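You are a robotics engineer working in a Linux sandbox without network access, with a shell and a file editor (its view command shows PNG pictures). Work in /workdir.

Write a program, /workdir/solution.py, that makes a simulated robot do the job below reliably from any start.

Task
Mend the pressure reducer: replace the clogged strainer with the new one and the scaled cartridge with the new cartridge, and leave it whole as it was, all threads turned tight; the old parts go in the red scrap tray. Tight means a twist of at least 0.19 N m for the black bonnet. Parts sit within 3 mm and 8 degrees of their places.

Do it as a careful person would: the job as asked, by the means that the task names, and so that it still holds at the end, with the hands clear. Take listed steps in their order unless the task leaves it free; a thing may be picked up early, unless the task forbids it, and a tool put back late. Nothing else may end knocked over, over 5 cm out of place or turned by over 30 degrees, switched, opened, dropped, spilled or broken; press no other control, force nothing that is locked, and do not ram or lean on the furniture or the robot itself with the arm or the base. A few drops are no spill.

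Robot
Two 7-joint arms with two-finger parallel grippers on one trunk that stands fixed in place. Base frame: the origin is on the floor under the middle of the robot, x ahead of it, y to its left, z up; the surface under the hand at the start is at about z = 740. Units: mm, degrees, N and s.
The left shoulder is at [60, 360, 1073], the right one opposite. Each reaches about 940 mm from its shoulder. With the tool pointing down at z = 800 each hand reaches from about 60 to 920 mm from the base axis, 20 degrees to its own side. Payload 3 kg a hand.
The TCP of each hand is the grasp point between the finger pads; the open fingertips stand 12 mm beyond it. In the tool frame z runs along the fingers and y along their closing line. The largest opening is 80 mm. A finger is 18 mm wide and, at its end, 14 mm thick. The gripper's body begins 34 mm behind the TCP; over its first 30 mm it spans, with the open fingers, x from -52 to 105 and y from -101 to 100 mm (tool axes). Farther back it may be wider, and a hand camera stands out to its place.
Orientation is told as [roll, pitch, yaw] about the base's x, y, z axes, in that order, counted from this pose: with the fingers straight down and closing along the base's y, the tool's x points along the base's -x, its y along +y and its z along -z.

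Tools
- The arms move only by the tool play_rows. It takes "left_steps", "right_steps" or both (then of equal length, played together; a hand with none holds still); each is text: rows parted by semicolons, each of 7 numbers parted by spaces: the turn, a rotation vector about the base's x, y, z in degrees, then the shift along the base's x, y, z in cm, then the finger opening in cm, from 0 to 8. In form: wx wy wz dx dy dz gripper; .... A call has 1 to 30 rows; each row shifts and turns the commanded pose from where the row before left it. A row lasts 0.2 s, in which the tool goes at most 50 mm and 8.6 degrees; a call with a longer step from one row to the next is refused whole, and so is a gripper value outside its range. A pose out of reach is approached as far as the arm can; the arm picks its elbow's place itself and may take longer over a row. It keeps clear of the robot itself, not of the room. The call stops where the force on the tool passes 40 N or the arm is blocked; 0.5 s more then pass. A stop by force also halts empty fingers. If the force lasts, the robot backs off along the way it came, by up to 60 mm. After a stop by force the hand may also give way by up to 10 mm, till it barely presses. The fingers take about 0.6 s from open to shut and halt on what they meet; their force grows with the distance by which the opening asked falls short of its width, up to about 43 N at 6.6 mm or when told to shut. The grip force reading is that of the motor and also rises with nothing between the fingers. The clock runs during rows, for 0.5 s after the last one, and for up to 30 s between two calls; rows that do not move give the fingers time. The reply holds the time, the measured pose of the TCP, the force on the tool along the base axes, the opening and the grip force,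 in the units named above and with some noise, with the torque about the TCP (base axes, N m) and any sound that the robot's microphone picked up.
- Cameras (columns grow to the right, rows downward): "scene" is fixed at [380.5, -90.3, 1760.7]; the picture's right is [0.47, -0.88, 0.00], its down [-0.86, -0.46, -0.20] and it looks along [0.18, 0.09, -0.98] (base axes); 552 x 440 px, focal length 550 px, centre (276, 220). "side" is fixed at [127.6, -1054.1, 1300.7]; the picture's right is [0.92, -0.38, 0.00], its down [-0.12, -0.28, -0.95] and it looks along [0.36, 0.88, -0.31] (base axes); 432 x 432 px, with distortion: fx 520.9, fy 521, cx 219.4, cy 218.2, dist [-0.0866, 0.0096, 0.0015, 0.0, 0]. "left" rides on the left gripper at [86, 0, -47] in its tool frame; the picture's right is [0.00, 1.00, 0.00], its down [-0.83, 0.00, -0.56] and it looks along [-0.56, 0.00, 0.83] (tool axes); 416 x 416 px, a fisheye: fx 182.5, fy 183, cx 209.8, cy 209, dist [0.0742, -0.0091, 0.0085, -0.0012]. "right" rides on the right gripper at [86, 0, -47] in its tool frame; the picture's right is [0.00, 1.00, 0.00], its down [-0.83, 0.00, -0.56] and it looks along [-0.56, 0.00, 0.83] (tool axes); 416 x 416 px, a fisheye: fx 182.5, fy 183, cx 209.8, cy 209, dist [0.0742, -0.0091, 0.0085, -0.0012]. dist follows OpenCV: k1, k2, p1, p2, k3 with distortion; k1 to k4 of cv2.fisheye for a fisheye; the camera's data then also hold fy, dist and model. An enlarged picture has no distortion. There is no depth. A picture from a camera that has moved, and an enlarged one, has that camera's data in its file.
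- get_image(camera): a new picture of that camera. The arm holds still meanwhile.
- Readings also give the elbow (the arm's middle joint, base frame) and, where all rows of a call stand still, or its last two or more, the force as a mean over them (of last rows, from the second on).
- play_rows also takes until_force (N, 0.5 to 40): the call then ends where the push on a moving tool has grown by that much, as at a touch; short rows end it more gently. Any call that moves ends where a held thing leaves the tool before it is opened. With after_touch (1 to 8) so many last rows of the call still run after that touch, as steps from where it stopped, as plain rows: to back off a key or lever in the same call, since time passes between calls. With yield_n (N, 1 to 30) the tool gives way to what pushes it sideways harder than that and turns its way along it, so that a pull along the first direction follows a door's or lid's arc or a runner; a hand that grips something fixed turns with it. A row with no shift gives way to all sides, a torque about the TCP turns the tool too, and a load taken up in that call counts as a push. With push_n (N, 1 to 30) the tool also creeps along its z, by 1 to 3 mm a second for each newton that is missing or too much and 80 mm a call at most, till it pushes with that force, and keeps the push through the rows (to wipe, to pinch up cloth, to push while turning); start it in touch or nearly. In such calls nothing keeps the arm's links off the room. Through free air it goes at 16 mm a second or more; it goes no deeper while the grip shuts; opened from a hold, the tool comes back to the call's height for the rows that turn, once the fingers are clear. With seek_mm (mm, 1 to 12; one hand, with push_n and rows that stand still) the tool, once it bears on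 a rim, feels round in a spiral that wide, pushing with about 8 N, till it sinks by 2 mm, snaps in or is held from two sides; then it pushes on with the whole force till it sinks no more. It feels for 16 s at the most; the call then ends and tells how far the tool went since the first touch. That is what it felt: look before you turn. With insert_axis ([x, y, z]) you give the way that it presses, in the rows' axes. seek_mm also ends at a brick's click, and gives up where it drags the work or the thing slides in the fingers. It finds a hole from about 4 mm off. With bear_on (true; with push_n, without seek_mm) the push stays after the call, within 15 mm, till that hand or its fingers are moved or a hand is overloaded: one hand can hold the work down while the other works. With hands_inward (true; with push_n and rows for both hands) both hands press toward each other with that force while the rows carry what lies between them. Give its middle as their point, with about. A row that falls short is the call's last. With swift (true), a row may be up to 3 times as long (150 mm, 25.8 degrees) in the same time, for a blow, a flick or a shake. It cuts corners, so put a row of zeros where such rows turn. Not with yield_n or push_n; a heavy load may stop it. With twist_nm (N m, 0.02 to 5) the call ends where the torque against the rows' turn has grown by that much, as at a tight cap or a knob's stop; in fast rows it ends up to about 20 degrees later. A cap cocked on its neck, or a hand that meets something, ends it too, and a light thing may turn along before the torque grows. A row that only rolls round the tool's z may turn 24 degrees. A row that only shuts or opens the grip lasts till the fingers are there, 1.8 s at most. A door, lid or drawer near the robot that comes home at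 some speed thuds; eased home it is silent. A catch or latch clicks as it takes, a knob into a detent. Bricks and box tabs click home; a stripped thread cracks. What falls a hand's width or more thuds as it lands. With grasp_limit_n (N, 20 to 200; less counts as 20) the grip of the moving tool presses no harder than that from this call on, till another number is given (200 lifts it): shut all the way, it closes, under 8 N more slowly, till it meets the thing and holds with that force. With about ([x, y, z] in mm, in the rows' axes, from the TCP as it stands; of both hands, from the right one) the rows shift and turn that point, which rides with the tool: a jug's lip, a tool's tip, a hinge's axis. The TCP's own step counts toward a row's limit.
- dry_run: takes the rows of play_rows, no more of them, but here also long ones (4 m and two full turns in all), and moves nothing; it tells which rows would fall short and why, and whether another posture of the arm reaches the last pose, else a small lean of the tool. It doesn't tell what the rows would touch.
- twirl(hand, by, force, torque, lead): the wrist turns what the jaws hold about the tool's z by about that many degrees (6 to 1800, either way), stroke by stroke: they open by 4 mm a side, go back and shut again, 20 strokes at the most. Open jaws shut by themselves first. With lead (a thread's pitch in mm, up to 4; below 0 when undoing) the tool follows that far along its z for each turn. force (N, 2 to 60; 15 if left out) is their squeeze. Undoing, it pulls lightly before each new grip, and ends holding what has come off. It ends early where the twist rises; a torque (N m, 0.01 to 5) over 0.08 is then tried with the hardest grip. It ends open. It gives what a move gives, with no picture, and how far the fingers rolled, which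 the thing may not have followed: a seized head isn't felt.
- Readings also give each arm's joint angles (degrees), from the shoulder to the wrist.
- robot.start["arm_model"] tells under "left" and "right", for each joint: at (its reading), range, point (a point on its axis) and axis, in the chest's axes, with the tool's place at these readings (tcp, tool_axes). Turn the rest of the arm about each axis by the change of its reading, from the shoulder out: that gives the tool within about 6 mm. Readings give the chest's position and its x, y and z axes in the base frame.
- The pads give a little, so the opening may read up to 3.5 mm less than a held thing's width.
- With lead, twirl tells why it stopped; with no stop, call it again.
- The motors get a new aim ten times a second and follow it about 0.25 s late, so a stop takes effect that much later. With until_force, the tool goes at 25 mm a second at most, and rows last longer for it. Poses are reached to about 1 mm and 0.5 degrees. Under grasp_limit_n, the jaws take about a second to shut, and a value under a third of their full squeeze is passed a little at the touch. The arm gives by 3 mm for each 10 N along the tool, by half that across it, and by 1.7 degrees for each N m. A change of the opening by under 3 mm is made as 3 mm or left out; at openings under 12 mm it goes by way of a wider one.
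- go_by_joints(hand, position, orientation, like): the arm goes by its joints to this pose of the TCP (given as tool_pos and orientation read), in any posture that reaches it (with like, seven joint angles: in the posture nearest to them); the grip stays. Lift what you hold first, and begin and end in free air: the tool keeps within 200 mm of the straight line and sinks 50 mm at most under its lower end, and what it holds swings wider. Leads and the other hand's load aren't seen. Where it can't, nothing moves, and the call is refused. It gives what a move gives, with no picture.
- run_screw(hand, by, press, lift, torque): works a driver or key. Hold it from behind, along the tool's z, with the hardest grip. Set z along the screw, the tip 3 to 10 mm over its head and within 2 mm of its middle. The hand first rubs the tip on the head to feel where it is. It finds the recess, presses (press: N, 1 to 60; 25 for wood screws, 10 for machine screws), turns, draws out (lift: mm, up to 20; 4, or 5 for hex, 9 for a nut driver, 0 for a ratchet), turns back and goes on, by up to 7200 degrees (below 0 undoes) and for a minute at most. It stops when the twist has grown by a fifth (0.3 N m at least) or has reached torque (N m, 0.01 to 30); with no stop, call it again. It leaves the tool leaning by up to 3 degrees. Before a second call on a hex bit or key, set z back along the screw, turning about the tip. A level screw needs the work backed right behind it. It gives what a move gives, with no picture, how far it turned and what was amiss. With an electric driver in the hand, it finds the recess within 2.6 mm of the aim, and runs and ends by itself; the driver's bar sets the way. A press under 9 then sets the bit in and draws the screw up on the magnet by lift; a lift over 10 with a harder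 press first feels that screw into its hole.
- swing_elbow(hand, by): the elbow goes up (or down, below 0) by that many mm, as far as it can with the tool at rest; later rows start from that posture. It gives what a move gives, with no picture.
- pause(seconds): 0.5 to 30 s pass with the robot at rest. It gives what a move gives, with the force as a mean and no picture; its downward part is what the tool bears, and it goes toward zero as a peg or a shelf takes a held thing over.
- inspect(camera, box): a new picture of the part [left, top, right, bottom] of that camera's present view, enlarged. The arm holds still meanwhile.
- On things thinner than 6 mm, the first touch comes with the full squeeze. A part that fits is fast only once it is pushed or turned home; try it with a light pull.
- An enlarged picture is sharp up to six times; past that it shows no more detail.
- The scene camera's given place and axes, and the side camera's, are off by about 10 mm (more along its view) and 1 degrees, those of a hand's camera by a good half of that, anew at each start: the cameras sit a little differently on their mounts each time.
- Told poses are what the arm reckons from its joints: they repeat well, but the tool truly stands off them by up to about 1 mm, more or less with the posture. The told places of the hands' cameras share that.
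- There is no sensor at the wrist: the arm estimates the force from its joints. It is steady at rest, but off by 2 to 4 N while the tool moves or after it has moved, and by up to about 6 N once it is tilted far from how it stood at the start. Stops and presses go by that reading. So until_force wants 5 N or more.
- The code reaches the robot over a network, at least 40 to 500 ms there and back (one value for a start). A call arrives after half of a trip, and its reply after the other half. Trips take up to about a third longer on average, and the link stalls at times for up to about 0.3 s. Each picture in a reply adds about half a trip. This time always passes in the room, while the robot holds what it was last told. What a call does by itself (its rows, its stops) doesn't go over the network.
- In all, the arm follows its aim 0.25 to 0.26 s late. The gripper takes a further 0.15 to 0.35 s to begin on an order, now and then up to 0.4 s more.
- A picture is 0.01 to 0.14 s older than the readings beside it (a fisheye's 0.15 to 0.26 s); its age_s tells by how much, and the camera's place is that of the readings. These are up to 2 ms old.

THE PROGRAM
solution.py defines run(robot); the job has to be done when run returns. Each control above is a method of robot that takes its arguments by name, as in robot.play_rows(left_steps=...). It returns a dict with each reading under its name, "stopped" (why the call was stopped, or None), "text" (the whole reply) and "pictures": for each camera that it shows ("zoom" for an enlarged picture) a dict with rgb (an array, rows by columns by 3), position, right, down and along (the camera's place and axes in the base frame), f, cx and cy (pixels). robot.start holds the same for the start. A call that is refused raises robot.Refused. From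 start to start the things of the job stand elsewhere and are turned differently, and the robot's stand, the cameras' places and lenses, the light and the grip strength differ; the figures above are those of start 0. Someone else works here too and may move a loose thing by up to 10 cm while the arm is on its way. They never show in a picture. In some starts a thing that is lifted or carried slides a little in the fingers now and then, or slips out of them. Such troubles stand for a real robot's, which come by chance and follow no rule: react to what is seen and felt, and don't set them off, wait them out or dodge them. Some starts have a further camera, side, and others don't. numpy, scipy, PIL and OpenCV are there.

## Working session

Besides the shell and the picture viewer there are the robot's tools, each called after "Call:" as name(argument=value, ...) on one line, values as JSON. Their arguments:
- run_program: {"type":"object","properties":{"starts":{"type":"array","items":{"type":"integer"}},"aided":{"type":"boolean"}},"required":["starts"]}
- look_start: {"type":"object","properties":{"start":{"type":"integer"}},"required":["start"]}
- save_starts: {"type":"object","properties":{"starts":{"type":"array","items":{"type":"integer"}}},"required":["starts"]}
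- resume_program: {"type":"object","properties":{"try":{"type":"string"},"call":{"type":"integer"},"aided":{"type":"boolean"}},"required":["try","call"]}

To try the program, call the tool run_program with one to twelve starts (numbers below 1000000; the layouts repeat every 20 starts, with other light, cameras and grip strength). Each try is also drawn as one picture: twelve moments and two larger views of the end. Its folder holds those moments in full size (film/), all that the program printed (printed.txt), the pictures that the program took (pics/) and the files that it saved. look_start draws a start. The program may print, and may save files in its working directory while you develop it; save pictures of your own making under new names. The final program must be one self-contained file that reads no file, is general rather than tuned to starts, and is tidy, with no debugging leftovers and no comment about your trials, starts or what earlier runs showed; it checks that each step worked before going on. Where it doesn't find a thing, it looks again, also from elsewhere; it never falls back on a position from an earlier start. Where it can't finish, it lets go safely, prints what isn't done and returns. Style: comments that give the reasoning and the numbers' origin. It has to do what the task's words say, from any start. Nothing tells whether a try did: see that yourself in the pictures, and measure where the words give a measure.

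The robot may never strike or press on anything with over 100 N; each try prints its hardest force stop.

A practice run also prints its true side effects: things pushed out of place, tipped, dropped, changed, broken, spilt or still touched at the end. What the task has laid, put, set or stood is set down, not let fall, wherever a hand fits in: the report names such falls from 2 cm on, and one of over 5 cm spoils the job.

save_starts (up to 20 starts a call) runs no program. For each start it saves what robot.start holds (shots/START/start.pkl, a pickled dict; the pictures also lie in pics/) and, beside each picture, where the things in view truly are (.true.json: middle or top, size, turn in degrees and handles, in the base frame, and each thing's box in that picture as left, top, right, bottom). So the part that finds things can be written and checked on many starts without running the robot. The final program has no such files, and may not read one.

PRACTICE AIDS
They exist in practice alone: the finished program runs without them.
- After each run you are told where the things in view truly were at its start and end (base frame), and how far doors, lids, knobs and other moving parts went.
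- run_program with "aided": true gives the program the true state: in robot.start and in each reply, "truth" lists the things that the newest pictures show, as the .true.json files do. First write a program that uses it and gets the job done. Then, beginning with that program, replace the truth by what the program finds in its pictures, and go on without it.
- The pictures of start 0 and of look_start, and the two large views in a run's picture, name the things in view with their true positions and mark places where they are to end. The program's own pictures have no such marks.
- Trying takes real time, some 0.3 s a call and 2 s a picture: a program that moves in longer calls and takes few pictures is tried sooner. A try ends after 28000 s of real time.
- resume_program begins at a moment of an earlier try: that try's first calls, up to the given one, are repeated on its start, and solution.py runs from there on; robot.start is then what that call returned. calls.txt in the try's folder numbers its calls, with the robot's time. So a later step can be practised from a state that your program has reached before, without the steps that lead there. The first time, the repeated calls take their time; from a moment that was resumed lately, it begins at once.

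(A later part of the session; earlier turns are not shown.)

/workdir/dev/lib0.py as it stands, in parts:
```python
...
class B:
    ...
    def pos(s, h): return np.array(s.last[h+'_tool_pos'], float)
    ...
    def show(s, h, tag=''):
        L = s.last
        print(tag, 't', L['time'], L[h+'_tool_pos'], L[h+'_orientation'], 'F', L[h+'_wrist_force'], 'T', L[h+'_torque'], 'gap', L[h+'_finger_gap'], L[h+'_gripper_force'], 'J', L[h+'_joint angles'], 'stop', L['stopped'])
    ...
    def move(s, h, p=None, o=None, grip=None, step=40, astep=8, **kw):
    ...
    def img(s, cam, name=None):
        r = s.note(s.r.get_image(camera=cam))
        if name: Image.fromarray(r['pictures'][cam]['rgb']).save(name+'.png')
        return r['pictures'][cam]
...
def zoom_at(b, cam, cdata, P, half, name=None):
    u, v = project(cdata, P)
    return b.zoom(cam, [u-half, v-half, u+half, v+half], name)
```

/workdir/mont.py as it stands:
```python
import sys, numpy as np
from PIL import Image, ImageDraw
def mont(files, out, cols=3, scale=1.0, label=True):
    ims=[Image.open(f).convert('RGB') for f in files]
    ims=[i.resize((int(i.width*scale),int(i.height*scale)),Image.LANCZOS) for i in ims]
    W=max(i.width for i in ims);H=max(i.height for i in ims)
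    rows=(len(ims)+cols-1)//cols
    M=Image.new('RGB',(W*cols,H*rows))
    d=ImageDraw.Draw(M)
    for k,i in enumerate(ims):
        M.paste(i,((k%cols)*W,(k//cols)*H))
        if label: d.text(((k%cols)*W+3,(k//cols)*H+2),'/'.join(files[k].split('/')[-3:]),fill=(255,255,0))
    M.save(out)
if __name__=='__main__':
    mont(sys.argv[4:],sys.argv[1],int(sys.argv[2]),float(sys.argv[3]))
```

View /tmp/a.png

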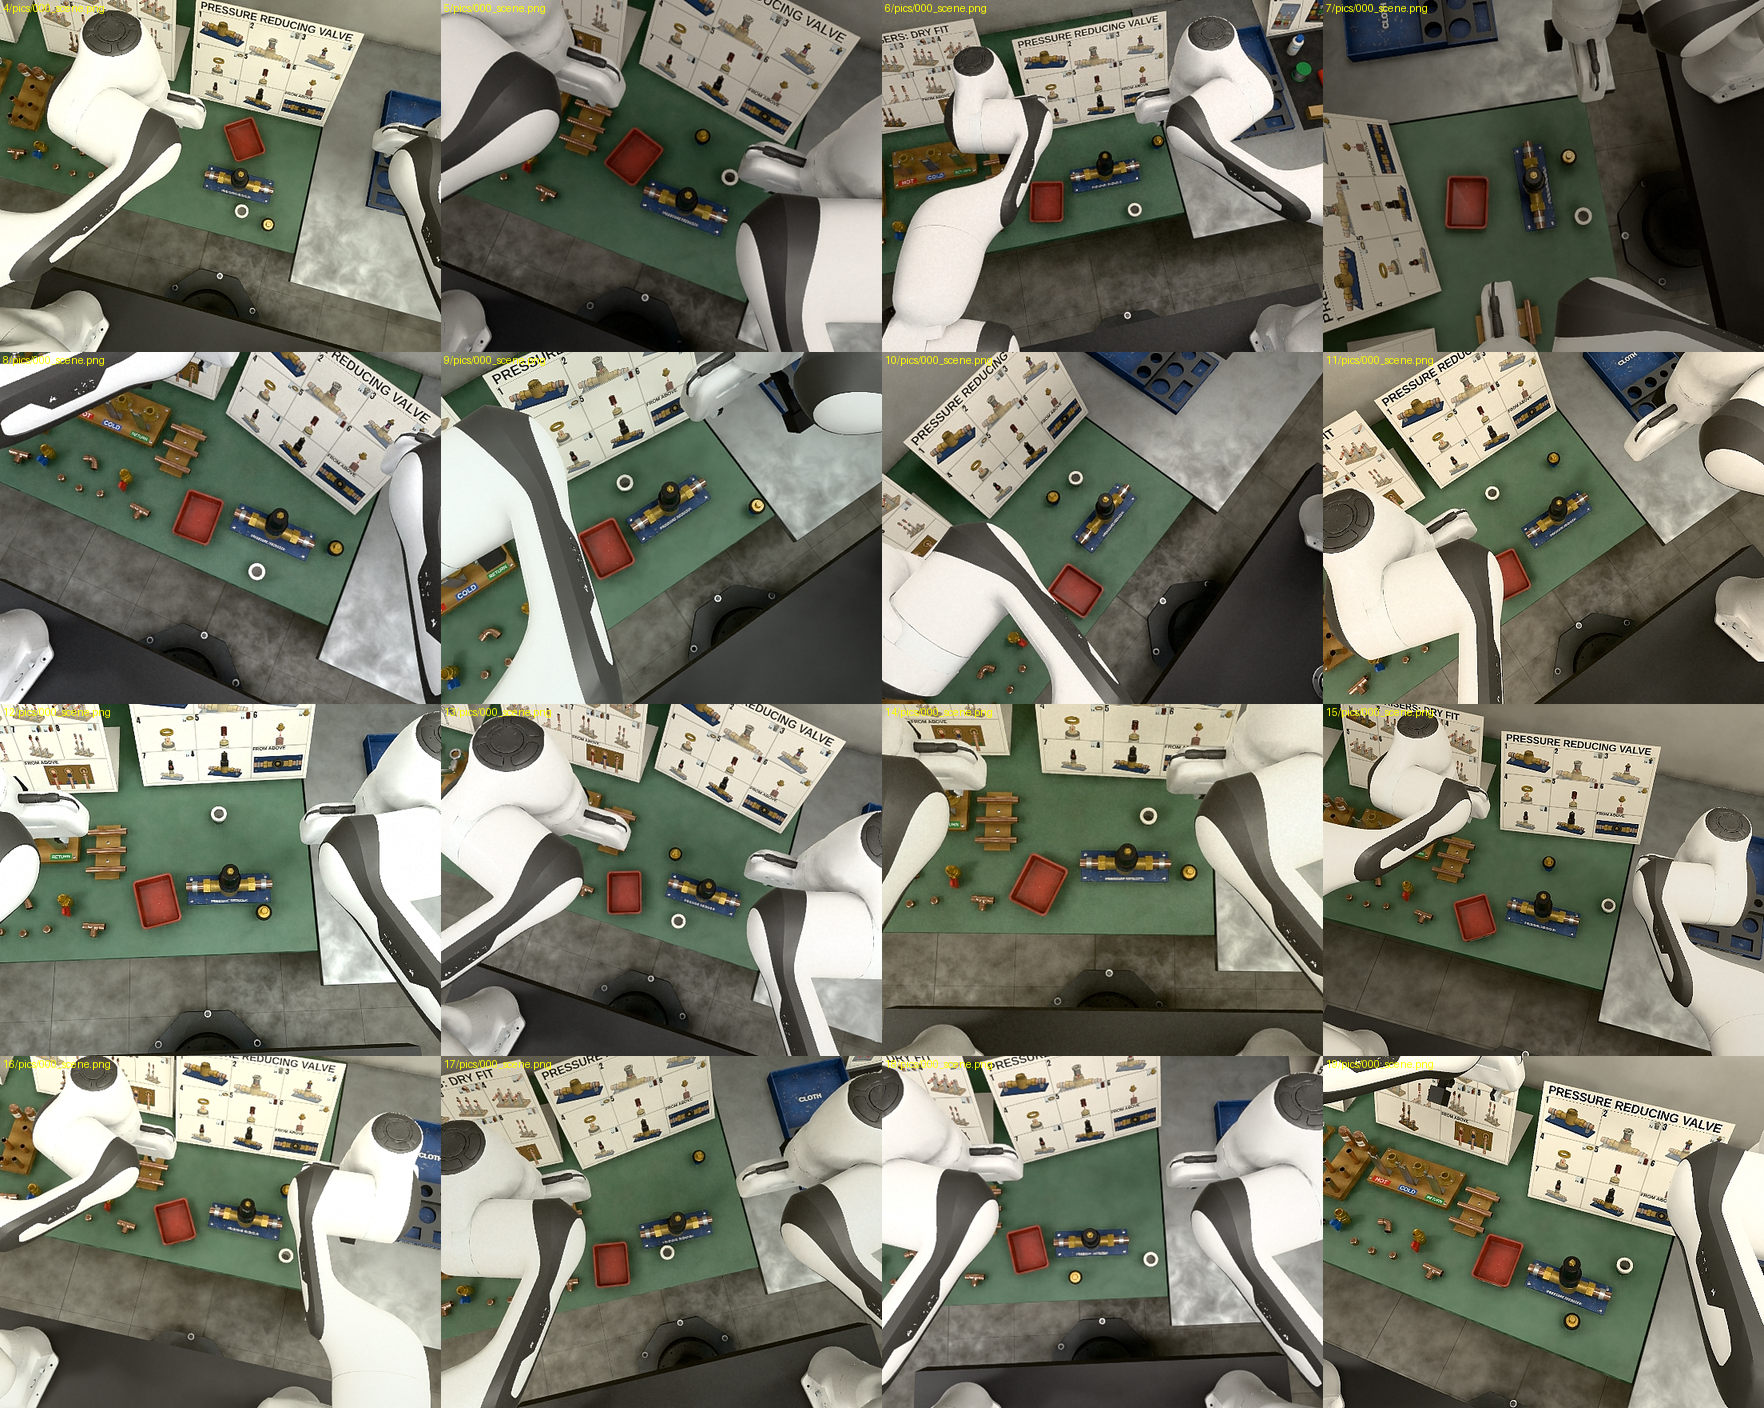

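View /tmp/b.png

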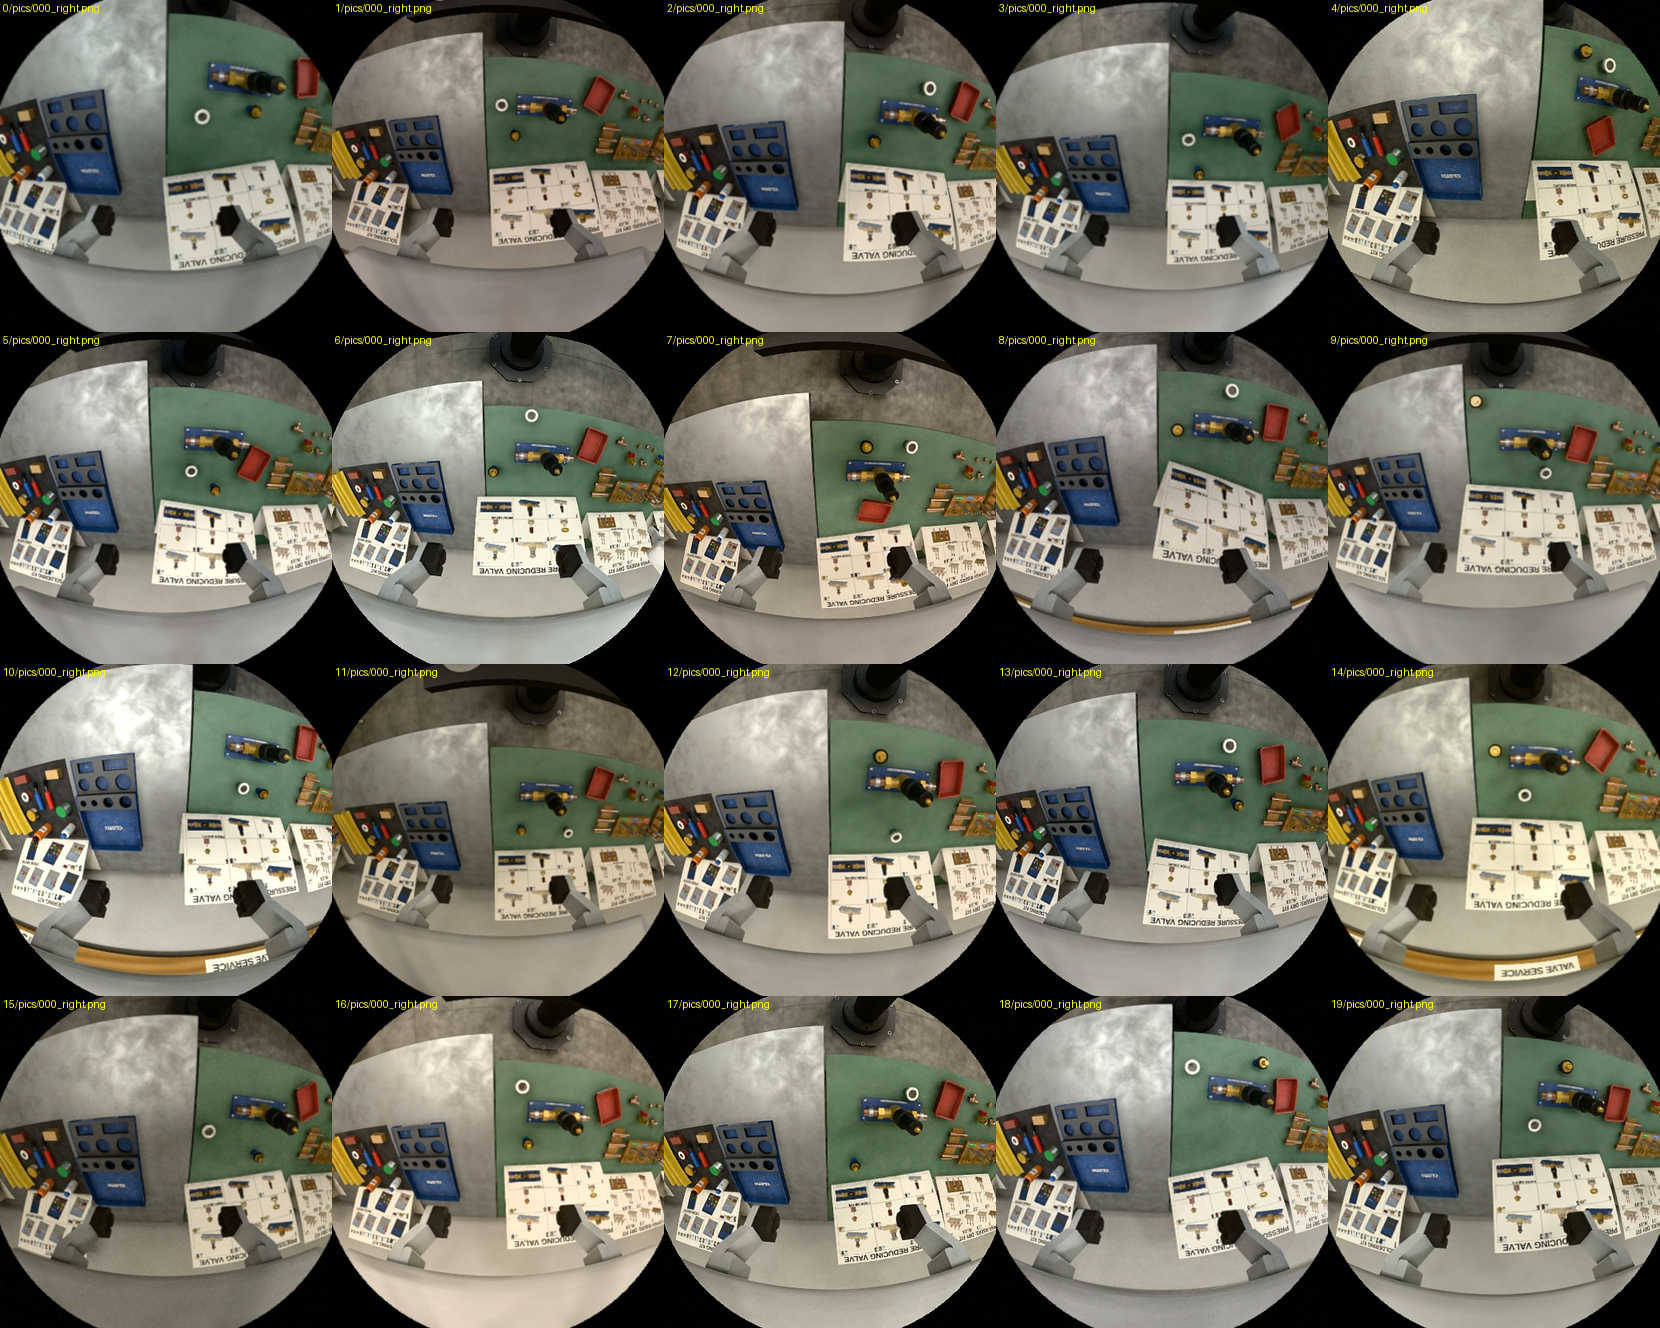

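```bash
cd /workdir; sed -n 53,80p runs/006*/calls.txt; cat > dev/e5.py <<'EOF'
def run(robot):
    b = B(robot); h='right'
    side = b.img('side')
    V = np.array([535,-35,0.])
    def T(n):
        b.img('side'); b.img(h); b.img('scene'); print('  truth', b.truth[n])
    def shots(name, P, hs=30, hh=45):
        zoom_at(b, 'side', side, P, hs, name+'_s')
        p = b.img(h, name+'_h')
        zoom_at(b, h, p, P, hh, name+'_z')
    def take(name, z, lift, open_=55):
        b.move(h, V+[0,0,z+45], [0,0,0], grip=open_)
        shots(name+'0', V+[0,0,z-5])
        b.move(h, V+[0,0,z], step=10)
        b.move(h, grip=0, grasp_limit_n=20); b.show(h,'grip '+name)
        for k in range(3):
            b.move(h, b.cp[h]+[0,0,3], step=1.5); b.show(h,'pull')
        b.move(h, b.cp[h]+[0,0,lift], step=8); b.show(h,'lifted')
        shots(name+'1', b.pos(h)+[0,0,-15], 30, 60)
    def put(name, xy, z, yaw=0):
        b.move(h, [xy[0],xy[1],b.cp[h][2]], [0,0,yaw], step=25)
        b.move(h, [xy[0],xy[1],z+4], step=20)
        b.move(h, [xy[0],xy[1],z-4], step=1, until_force=5); b.show(h,'down '+name)
        b.move(h, b.pos(h)+[0,0,0.5])
        b.move(h, grip=50)
        b.move(h, b.cp[h]+[0,0,50], step=20)
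        shots(name+'2', [xy[0],xy[1],760])
        b.move(h, [xy[0],xy[1],930])
    take('spring', 858, 40)
    T('red valve spring')
    put('spring', [660,100], 858-92)
    T('red valve spring'); T('brass spring plate')
    take('ring', 842, 40)
    T('yellow slip ring')
    put('ring', [660,-20], 842-89)
    T('yellow slip ring')
    take('cart', 845, 50)
    T('scaled cartridge')
    put('cart', [489,148], 845-45, -9)
    T('scaled cartridge')
    take('str', 828, 50)
    T('clogged strainer')
    put('str', [439,156], 828-40, -9)
    T('clogged strainer')
    b.move(h, V+[0,0,870], [0,0,0], grip=80)
    shots('body', V+[0,0,810])
    b.move(h, V+[86,0,870], [0,0,0], grip=80)
    shots('bodytop', V+[0,0,810])
EOF
cat dev/lib0.py dev/e5.py > solution.py
```

```text
53 74.2 s get_image
54 75.8 s play_rows
55 77.3 s play_rows
56 78.8 s play_rows
57 80.3 s play_rows
58 80.5 s inspect
59 80.9 s get_image
60 81.3 s inspect
61 82.3 s play_rows
62 86.4 s play_rows
63 88.2 s play_rows
64 90.0 s play_rows
65 91.3 s play_rows
66 93.0 s play_rows
67 93.2 s inspect
68 94.9 s play_rows
69 95.1 s get_image
70 95.5 s inspect
71 98.8 s play_rows
72 100.7 s play_rows
73 102.8 s play_rows
74 103.0 s get_image
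75 103.3 s inspect
```

Call:
resume_program(try="006_start2", call=69, aided=true)

```text
start 2: the program ran to its end; ended at 211 s after 128 calls; force stops 0; side effects: none; picture: runs/007_start2/film.png
truly, at the start (base frame, mm): new strainer middle [450.0, -10.0, 759.0], turned 8.0 degrees; new cartridge middle [617.0, -148.0, 769.0], turned 52.0 degrees; black bonnet middle [535.0, -35.0, 857.0], turned -90.0 degrees; scrap top [464.0, 152.0, 744.0], turned -99.0 degrees; red scrap tray middle [464.0, 152.0, 754.0], turned -99.0 degrees; bright copper tee middle [447.0, 286.0, 749.0], turned 175.0 degrees; red-handled ball valve middle [504.0, 349.0, 765.0], turned -84.0 degrees; long cut tube middle [592.0, 260.0, 754.0], turned 0.0 degrees
truly, at the end (base frame, mm): new strainer middle [450.0, -10.0, 759.0], turned 8.0 degrees; new cartridge middle [617.0, -148.0, 769.0], turned 52.0 degrees; yellow slip ring middle [661.0, -20.0, 744.0], turned -90.0 degrees; red valve spring middle [660.0, 101.0, 760.0], turned -90.0 degrees; brass spring plate middle [660.0, 101.0, 784.0], turned -90.0 degrees; black bonnet middle [419.0, -131.0, 791.0], turned -38.0 degrees; clogged strainer middle [439.0, 156.0, 763.0], turned -99.0 degrees; scaled cartridge middle [488.0, 148.0, 773.0], turned -98.0 degrees; scrap top [465.0, 152.0, 744.0], turned -99.0 degrees; pressure reducer leaflet middle [828.0, -24.0, 873.0], turned -96.0 degrees; red scrap tray middle [465.0, 152.0, 754.0], turned -99.0 degrees; long cut tube middle [640.0, 260.0, 754.0], turned 0.0 degrees; long cut tube middle [592.0, 260.0, 754.0], turned 0.0 degrees; long cut tube middle [688.0, 260.0, 754.0], turned 0.0 degrees; bright copper tee middle [447.0, 286.0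, 749.0], turned 175.0 degrees; red-handled ball valve middle [504.0, 349.0, 765.0], turned -84.0 degrees
4.6 16.6 J [-13.9, 27.0, 49.8, 120.5, -29.6, 45.2, 54.4] stop None
  truth {'name': 'scaled cartridge', 'centre': [533.0, -35.0, 877.0], 'size': [37.0, 37.0, 59.0], 'yaw': -89.0, 'tilt': 0, 'foot_top_z': [848.0, 907.0]}
   >> ["stopped in row 8 (right hand): the force on the tool changed by as much as was asked; the commanded pose now lies on the row's line, as far along as the tool got"]
down cart t 171.7 [488.3, 148.1, 799.5] [-0.3, -0.4, -9.0] F [-1.1, -0.2, 0.7] T [-0.11, 0.0, 0.24] gap 14.6 15.3 J [17.7, 49.9, 36.6, 97.3, -39.8, 46.6, 82.1] stop stopped in row 8 (right hand): the force on the tool changed by as much as was asked; the commanded pose now lies on the row's line, as far along as the tool got
  truth {'name': 'scaled cartridge', 'centre': [488.0, 148.0, 773.0], 'size': [37.0, 37.0, 59.0], 'yaw': -98.0, 'tilt': 0, 'foot_top_z': [744.0, 803.0]}
grip str t 184.9 [534.3, -34.9, 827.9] [0.0, 0.0, 0.0] F [-0.7, 0.4, 1.4] T [-0.03, 0.08, 0.26] gap 36.4 18.0 J [-6.2, 34.9, 40.1, 119.7, -36.7, 38.1, 58.8] stop None
pull t 186.1 [534.3, -34.9, 831.1] [0.0, 0.0, 0.0] F [-0.2, -0.5, 0.1] T [-0.02, 0.04, -0.02] gap 36.4 18.0 J [-6.4, 34.5, 40.4, 119.8, -36.3, 38.4, 58.6] stop None
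pull t 187.2 [534.5, -34.7, 833.7] [0.0, 0.0, 0.0] F [0.7, -0.4, 0.2] T [-0.02, 0.1, -0.03] gap 36.4 17.6 J [-6.6, 34.2, 40.7, 119.9, -36.0, 38.6, 58.4] stop None
pull t 188.3 [534.5, -34.7, 837.3] [0.0, 0.0, 0.0] F [0.2, 0.6, -0.8] T [-0.19, 0.0, -0.07] gap 36.4 18.0 J [-6.8, 33.8, 41.0, 120.0, -35.6, 38.8, 58.1] stop None
lifted t 190.4 [534.8, -35.3, 886.7] [0.0, 0.0, 0.0] F [1.7, 2.3, -1.6] T [-0.17, 0.23, -0.09] gap 36.4 17.3 J [-11.7, 28.5, 47.1, 120.5, -30.6, 43.4, 54.9] stop None
  truth {'name': 'clogged strainer', 'centre': [534.0, -35.0, 862.0], 'size': [37.0, 37.0, 39.0], 'yaw': -89.0, 'tilt': 0, 'foot_top_z': [843.0, 882.0]}
   >> ["stopped in row 8 (right hand): the force on the tool changed by as much as was asked; the commanded pose now lies on the row's line, as far along as the tool got"]
down str t 198.8 [438.5, 156.4, 787.6] [0.1, 0.0, -8.8] F [-0.1, 1.5, 0.7] T [-0.21, 0.09, 0.19] gap 36.4 16.7 J [20.4, 47.7, 35.7, 103.3, -40.0, 42.2, 86.8] stop stopped in row 8 (right hand): the force on the tool changed by as much as was asked; the commanded pose now lies on the row's line, as far along as the tool got
  truth {'name': 'clogged strainer', 'centre': [439.0, 156.0, 763.0], 'size': [37.0, 37.0, 39.0], 'yaw': -99.0, 'tilt': 0, 'foot_top_z': [744.0, 783.0]}
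```

```bash
cd /workdir/runs/007*; cut -c1-220 printed.txt; tail -3 calls.txt; python3 ../../mont.py /tmp/a.png 4 1 spring1_s.png spring1_z.png spring2_s.png spring2_z.png ring0_s.png ring0_z.png ring1_s.png ring1_z.png ring2_z.png cart0_s.png cart0_z.png cart1_s.png; python3 ../../mont.py /tmp/b.png 4 1 cart1_z.png cart2_z.png str0_s.png str0_z.png str1_s.png str1_z.png str2_s.png str2_z.png body_s.png body_z.png bodytop_z.png bodytop_h.png
```

```text
grip spring t 102.1 [534.1, -34.4, 858.8] [0.3, -0.3, 0.1] F [0.0, -0.3, 0.1] T [-0.07, -0.02, 0.2] gap 23.6 17.7 J [-12.4, 33.3, 47.3, 120.3, -37.2, 41.6, 59.1] stop None
pull t 103.2 [534.0, -34.5, 861.3] [0.3, -0.3, 0.1] F [0.0, 0.4, -2.7] T [-0.13, 0.12, -0.11] gap 23.6 18.2 J [-12.6, 33.0, 47.6, 120.4, -36.9, 41.7, 58.9] stop None
pull t 104.3 [534.1, -34.4, 864.5] [0.3, -0.3, 0.1] F [-0.9, 1.8, -0.7] T [-0.34, -0.13, 0.01] gap 23.6 18.2 J [-12.9, 32.6, 47.9, 120.4, -36.5, 42.0, 58.6] stop None
pull t 105.4 [534.1, -34.7, 867.6] [0.4, -0.3, 0.1] F [-0.7, 1.4, -1.8] T [-0.27, -0.01, -0.13] gap 23.6 18.1 J [-13.1, 32.3, 48.2, 120.4, -36.1, 42.2, 58.4] stop None
lifted t 107.3 [534.0, -34.5, 907.4] [0.4, -0.3, 0.1] F [0.1, 1.0, -0.7] T [-0.2, -0.02, 0.02] gap 23.6 17.8 J [-16.3, 27.7, 52.4, 120.6, -30.8, 45.5, 55.1] stop None
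  truth {'name': 'red valve spring', 'centre': [535.0, -34.0, 901.0], 'size': [24.0, 24.0, 40.0], 'yaw': -90.0, 'tilt': 0, 'foot_top_z': [881.0, 921.0]}
   >> ["stopped in row 9 (right hand): the force on the tool changed by as much as was asked; the commanded pose now lies on the row's line, as far along as the tool got"]
down spring t 116.3 [659.2, 100.6, 766.2] [0.3, -0.3, 0.1] F [-0.6, 0.0, 0.7] T [-0.14, 0.0, 0.15] gap 23.6 17.8 J [15.0, 68.4, 35.7, 66.0, -40.3, 56.9, 54.3] stop stopped in row 9 (right hand): the force on the tool cha
  truth {'name': 'red valve spring', 'centre': [660.0, 101.0, 760.0], 'size': [24.0, 24.0, 40.0], 'yaw': -90.0, 'tilt': 0, 'foot_top_z': [740.0, 780.0]}
  truth {'name': 'brass spring plate', 'centre': [660.0, 101.0, 784.0], 'size': [25.0, 25.0, 22.0], 'yaw': -90.0, 'tilt': 0, 'foot_top_z': [773.0, 795.0]}
grip ring t 130.6 [534.8, -35.0, 842.4] [0.0, -0.1, 0.1] F [-1.1, 0.6, -0.3] T [-0.06, -0.16, 0.06] gap 36.4 17.5 J [-9.0, 34.1, 43.4, 119.9, -36.9, 39.9, 58.8] stop None
pull t 131.7 [534.8, -35.3, 845.1] [0.0, -0.1, 0.1] F [0.3, -0.4, -0.4] T [-0.1, 0.03, 0.03] gap 36.4 17.5 J [-9.2, 33.8, 43.6, 119.9, -36.6, 40.2, 58.6] stop None
pull t 132.8 [535.0, -35.1, 848.0] [0.0, -0.1, 0.1] F [1.4, 0.8, -1.8] T [-0.1, 0.26, -0.08] gap 36.4 17.6 J [-9.4, 33.5, 43.9, 120.0, -36.2, 40.4, 58.4] stop None
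pull t 133.9 [535.1, -35.2, 851.1] [0.0, -0.1, 0.1] F [0.8, 1.8, -1.7] T [-0.26, 0.12, -0.01] gap 36.4 17.3 J [-9.7, 33.1, 44.2, 120.1, -35.8, 40.6, 58.2] stop None
lifted t 135.6 [534.8, -35.6, 890.6] [0.0, 0.0, 0.1] F [0.4, 1.3, -1.4] T [-0.2, 0.05, 0.02] gap 36.4 17.9 J [-13.6, 28.9, 49.2, 120.4, -31.6, 44.2, 55.5] stop None
  truth {'name': 'yellow slip ring', 'centre': [535.0, -35.0, 881.0], 'size': [37.0, 37.0, 8.0], 'yaw': -90.0, 'tilt': 0, 'foot_top_z': [877.0, 885.0]}
   >> ["stopped in row 7 (right hand): the force on the tool changed by as much as was asked; the commanded pose now lies on the row's line, as far along as the tool got"]
down ring t 143.7 [660.2, -20.1, 753.1] [0.0, 0.4, 0.2] F [1.5, 0.0, 1.8] T [-0.06, 0.2, 0.11] gap 36.4 17.6 J [1.0, 58.8, 34.4, 87.8, -41.1, 47.0, 51.3] stop stopped in row 7 (right hand): the force on the tool changed 
  truth {'name': 'yellow slip ring', 'centre': [661.0, -20.0, 744.0], 'size': [37.0, 37.0, 8.0], 'yaw': -90.0, 'tilt': 0, 'foot_top_z': [740.0, 748.0]}
grip cart t 158.0 [534.4, -35.1, 844.9] [-0.2, -0.2, 0.1] F [-0.5, 0.3, 1.2] T [-0.13, -0.04, 0.13] gap 14.6 15.5 J [-8.5, 33.4, 42.9, 120.1, -36.2, 39.9, 58.6] stop None
pull t 159.1 [534.5, -35.1, 847.6] [-0.2, -0.2, 0.1] F [-1.0, -0.4, -1.5] T [-0.04, 0.1, 0.12] gap 14.6 15.4 J [-8.7, 33.1, 43.2, 120.1, -35.9, 40.1, 58.4] stop None
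pull t 160.2 [534.3, -35.1, 850.8] [-0.2, -0.2, 0.0] F [-0.3, -0.5, -1.9] T [-0.05, 0.16, 0.06] gap 14.6 15.8 J [-8.9, 32.7, 43.5, 120.2, -35.5, 40.4, 58.1] stop None
pull t 161.3 [534.2, -35.2, 853.6] [-0.2, -0.2, 0.1] F [0.4, -0.2, -1.4] T [0.01, 0.12, -0.02] gap 14.6 15.2 J [-9.1, 32.3, 43.8, 120.3, -35.1, 40.6, 57.9] stop None
lifted t 163.4 [534.0, -35.0, 903.8] [-0.2, -0.2, 0.1] F [0.2, -0.4, -2.2] T [-0.03, 0.13, 0.02] gap 14.6 16.6 J [-13.9, 27.0, 49.8, 120.5, -29.6, 45.2, 54.4] stop None
  truth {'name': 'scaled cartridge', 'centre': [533.0, -35.0, 877.0], 'size': [37.0, 37.0, 59.0], 'yaw': -89.0, 'tilt': 0, 'foot_top_z': [848.0, 907.0]}
   >> ["stopped in row 8 (right hand): the force on the tool changed by as much as was asked; the commanded pose now lies on the row's line, as far along as the tool got"]
down cart t 171.7 [488.3, 148.1, 799.5] [-0.3, -0.4, -9.0] F [-1.1, -0.2, 0.7] T [-0.11, 0.0, 0.24] gap 14.6 15.3 J [17.7, 49.9, 36.6, 97.3, -39.8, 46.6, 82.1] stop stopped in row 8 (right hand): the force on the tool ch
  truth {'name': 'scaled cartridge', 'centre': [488.0, 148.0, 773.0], 'size': [37.0, 37.0, 59.0], 'yaw': -98.0, 'tilt': 0, 'foot_top_z': [744.0, 803.0]}
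grip str t 184.9 [534.3, -34.9, 827.9] [0.0, 0.0, 0.0] F [-0.7, 0.4, 1.4] T [-0.03, 0.08, 0.26] gap 36.4 18.0 J [-6.2, 34.9, 40.1, 119.7, -36.7, 38.1, 58.8] stop None
pull t 186.1 [534.3, -34.9, 831.1] [0.0, 0.0, 0.0] F [-0.2, -0.5, 0.1] T [-0.02, 0.04, -0.02] gap 36.4 18.0 J [-6.4, 34.5, 40.4, 119.8, -36.3, 38.4, 58.6] stop None
pull t 187.2 [534.5, -34.7, 833.7] [0.0, 0.0, 0.0] F [0.7, -0.4, 0.2] T [-0.02, 0.1, -0.03] gap 36.4 17.6 J [-6.6, 34.2, 40.7, 119.9, -36.0, 38.6, 58.4] stop None
pull t 188.3 [534.5, -34.7, 837.3] [0.0, 0.0, 0.0] F [0.2, 0.6, -0.8] T [-0.19, 0.0, -0.07] gap 36.4 18.0 J [-6.8, 33.8, 41.0, 120.0, -35.6, 38.8, 58.1] stop None
lifted t 190.4 [534.8, -35.3, 886.7] [0.0, 0.0, 0.0] F [1.7, 2.3, -1.6] T [-0.17, 0.23, -0.09] gap 36.4 17.3 J [-11.7, 28.5, 47.1, 120.5, -30.6, 43.4, 54.9] stop None
  truth {'name': 'clogged strainer', 'centre': [534.0, -35.0, 862.0], 'size': [37.0, 37.0, 39.0], 'yaw': -89.0, 'tilt': 0, 'foot_top_z': [843.0, 882.0]}
   >> ["stopped in row 8 (right hand): the force on the tool changed by as much as was asked; the commanded pose now lies on the row's line, as far along as the tool got"]
down str t 198.8 [438.5, 156.4, 787.6] [0.1, 0.0, -8.8] F [-0.1, 1.5, 0.7] T [-0.21, 0.09, 0.19] gap 36.4 16.7 J [20.4, 47.7, 35.7, 103.3, -40.0, 42.2, 86.8] stop stopped in row 8 (right hand): the force on the tool chan
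  truth {'name': 'clogged strainer', 'centre': [439.0, 156.0, 763.0], 'size': [37.0, 37.0, 39.0], 'yaw': -99.0, 'tilt': 0, 'foot_top_z': [744.0, 783.0]}
195 210.1 s inspect
196 210.5 s get_image
197 210.8 s inspect
```

View /tmp/a.png

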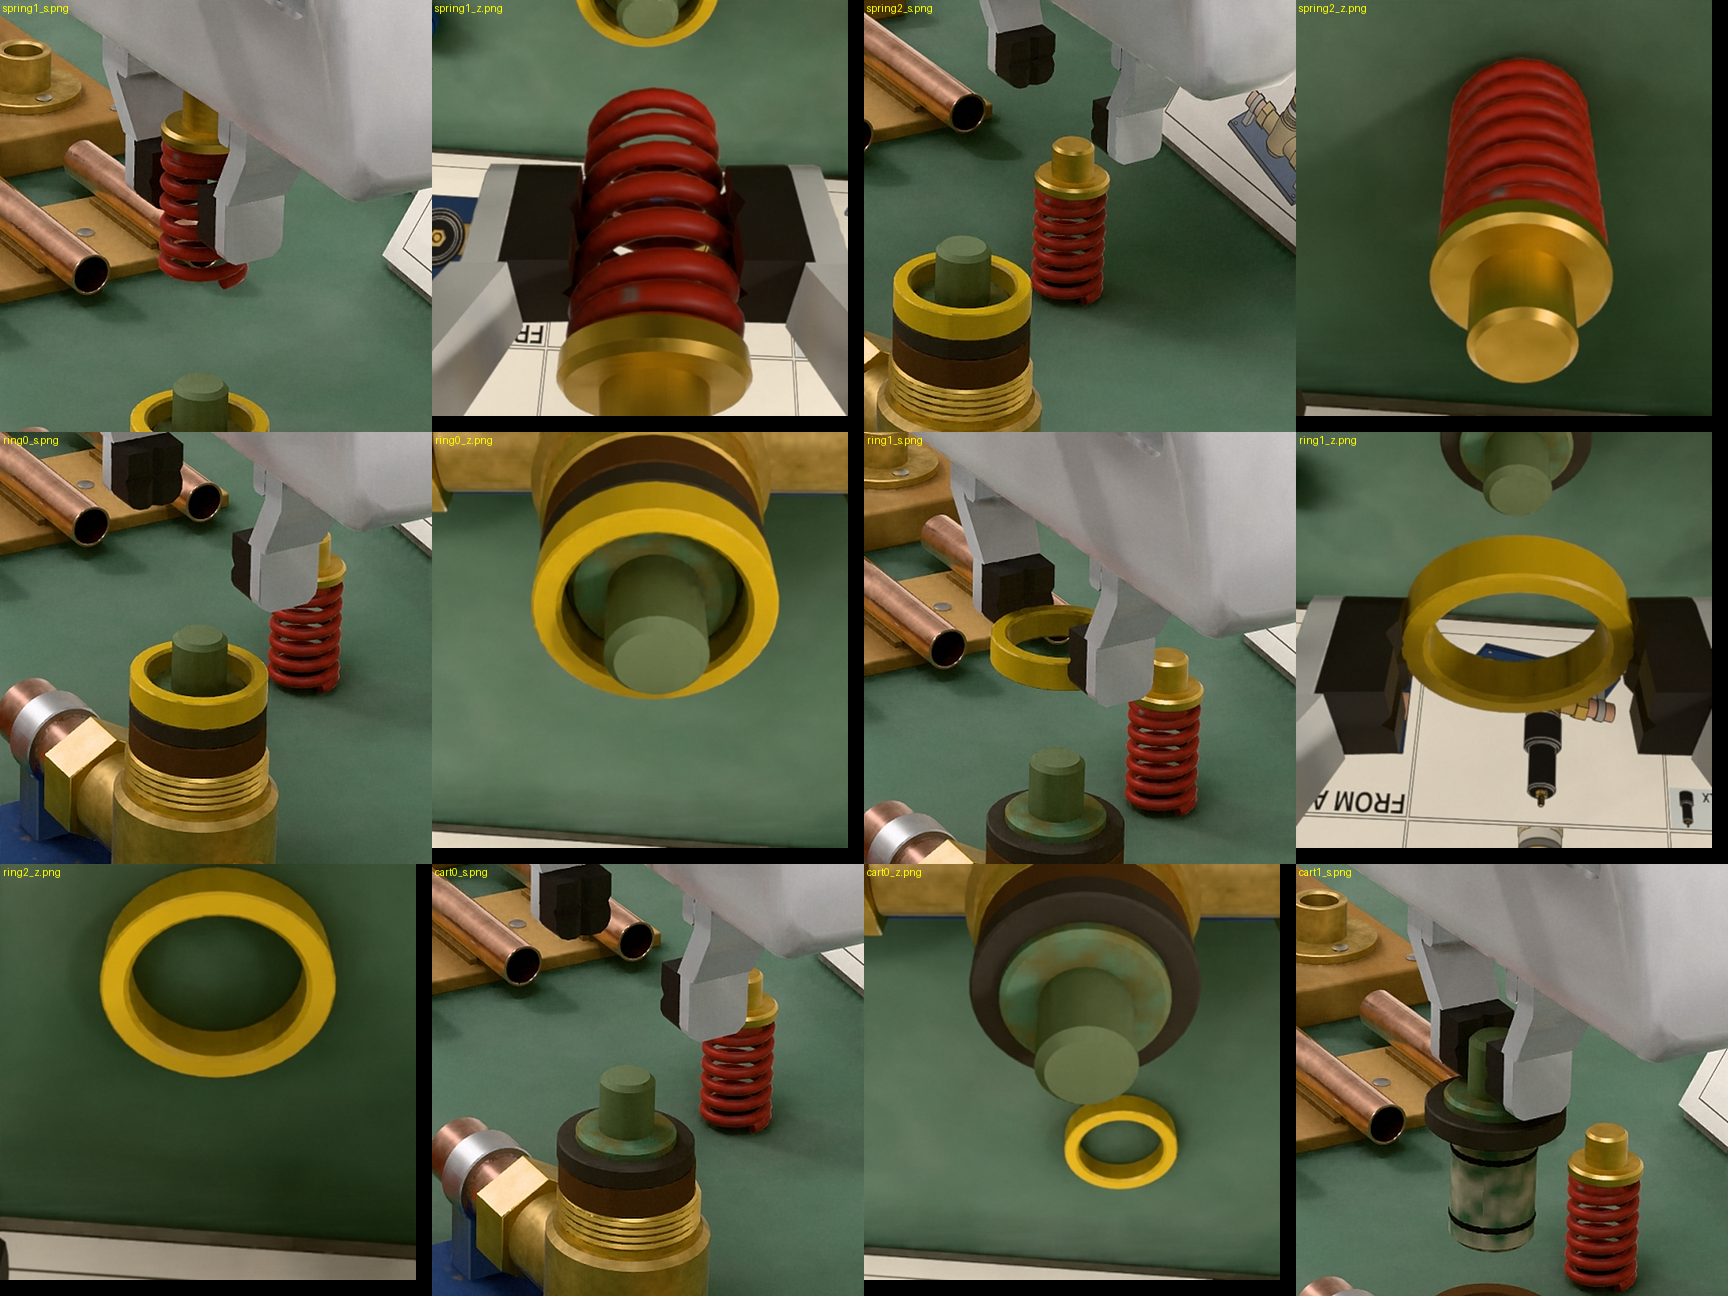

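View /tmp/b.png

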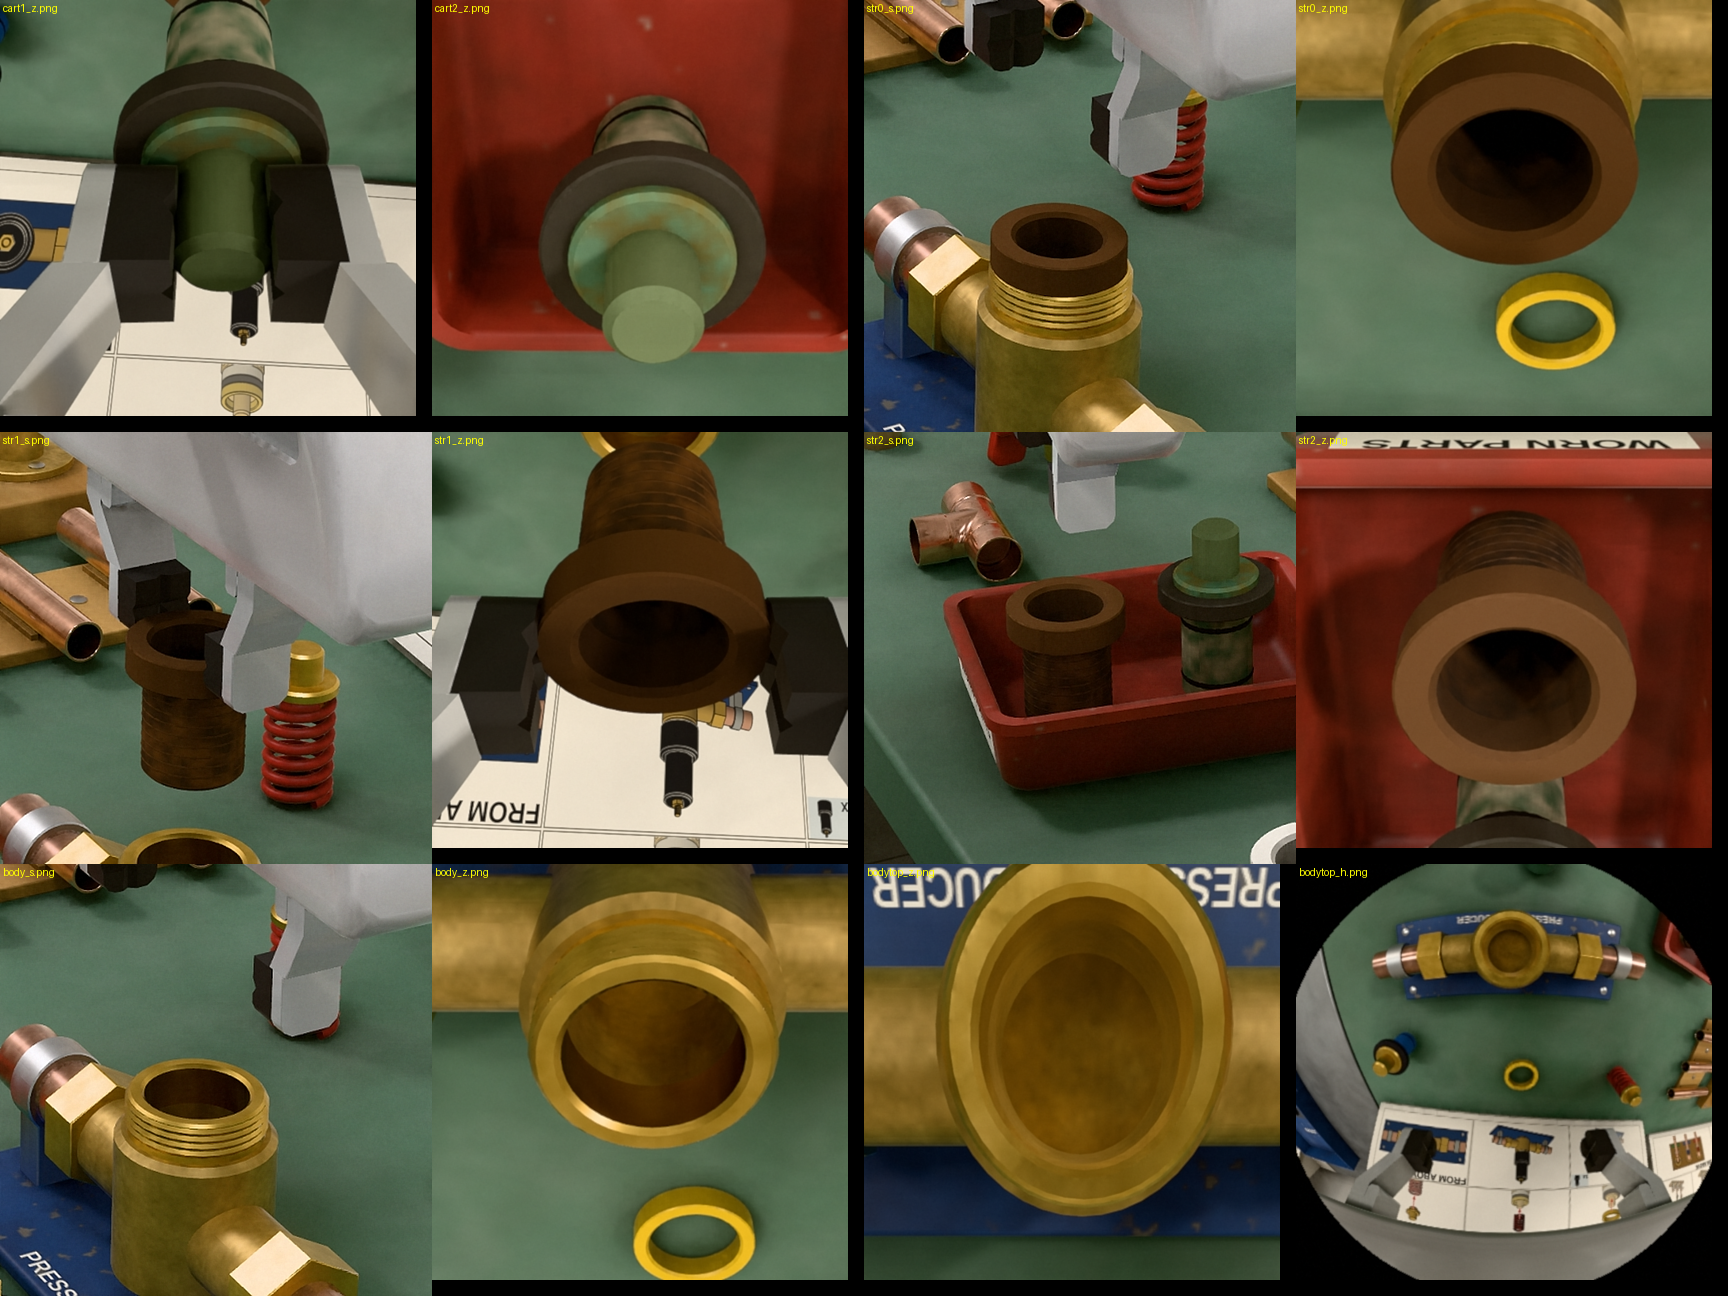

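```bash
cd /workdir; cat > dev/e6.py <<'EOF'
def run(robot):
    b = B(robot); h='right'
    side = b.img('side')
    V = np.array([535,-35,0.])
    def T(*ns):
        b.img('side'); b.img(h)
        for n in ns: t=b.truth[n]; print('  truth', n, t['centre'], t['tilt'], t['yaw'])
    def shots(name, P, hs=30, hh=45):
        zoom_at(b, 'side', side, P, hs, name+'_s')
        p = b.img(h, name+'_h')
        zoom_at(b, h, p, P, hh, name+'_z')
    def take(name, xy, z, open_=55, top=930):
        b.move(h, [b.cp[h][0], b.cp[h][1], top], [0,0,0], grip=open_)
        b.move(h, [xy[0],xy[1],top])
        b.move(h, [xy[0],xy[1],z+45])
        shots(name+'0', [xy[0],xy[1],z-15])
        b.move(h, [xy[0],xy[1],z], step=10)
        b.move(h, grip=0, grasp_limit_n=20); b.show(h,'grip '+name)
        b.move(h, [xy[0],xy[1],top], step=20)
    def insert(name, tn, z, depth, offs):
        b.move(h, V+[0,0,b.cp[h][2]], step=25)
        b.move(h, V+[0,0,z+depth+5], step=20)
        shots(name+'1', b.pos(h)+[0,0,-25], 30, 60)
        T(tn)
        for o in offs:
            b.move(h, V+[o[0],o[1],z+depth+3])
            b.move(h, V+[o[0],o[1],z-3], step=4, until_force=6); b.show(h,'  in %s dz %.1f'%(o, b.pos(h)[2]-z))
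            T(tn)
            if o != offs[-1]: b.move(h, V+[o[0],o[1],z+depth+3], step=8)
        b.move(h, b.pos(h)+[0,0,0.5])
        b.move(h, grip=50)
        b.move(h, b.cp[h]+[0,0,45], step=20)
        shots(name+'2', V+[0,0,z-10])
        T(tn)
    offs=[(0,1),(0,-1),(0,2),(0,-2),(0,3),(0,0)]
    take('str', [450,-10], 784)
    insert('str', 'new strainer', 828, 32, offs)
    take('cart', [617,-148], 796)
    insert('cart', 'new cartridge', 845, 34, offs)
    take('ring', [661,-20], 753)
    insert('ring', 'yellow slip ring', 842, 6, offs)
    take('spring', [660,101], 766)
    insert('spring', 'red valve spring', 858, 16, offs)
    take('bon', [419,-131], 813, top=990)
    b.move(h, V+[0,0,990], [0,0,130])
    b.move(h, V+[0,0,965], step=10)
    shots('bon1', b.pos(h)+[0,0,-45], 40, 70)
    b.move(h, V+[0,0,880], step=4, until_force=6); b.show(h, 'bonnet on')
    T('black bonnet')
EOF
cat dev/lib0.py dev/e6.py > solution.py
```

```text
(no output)
```

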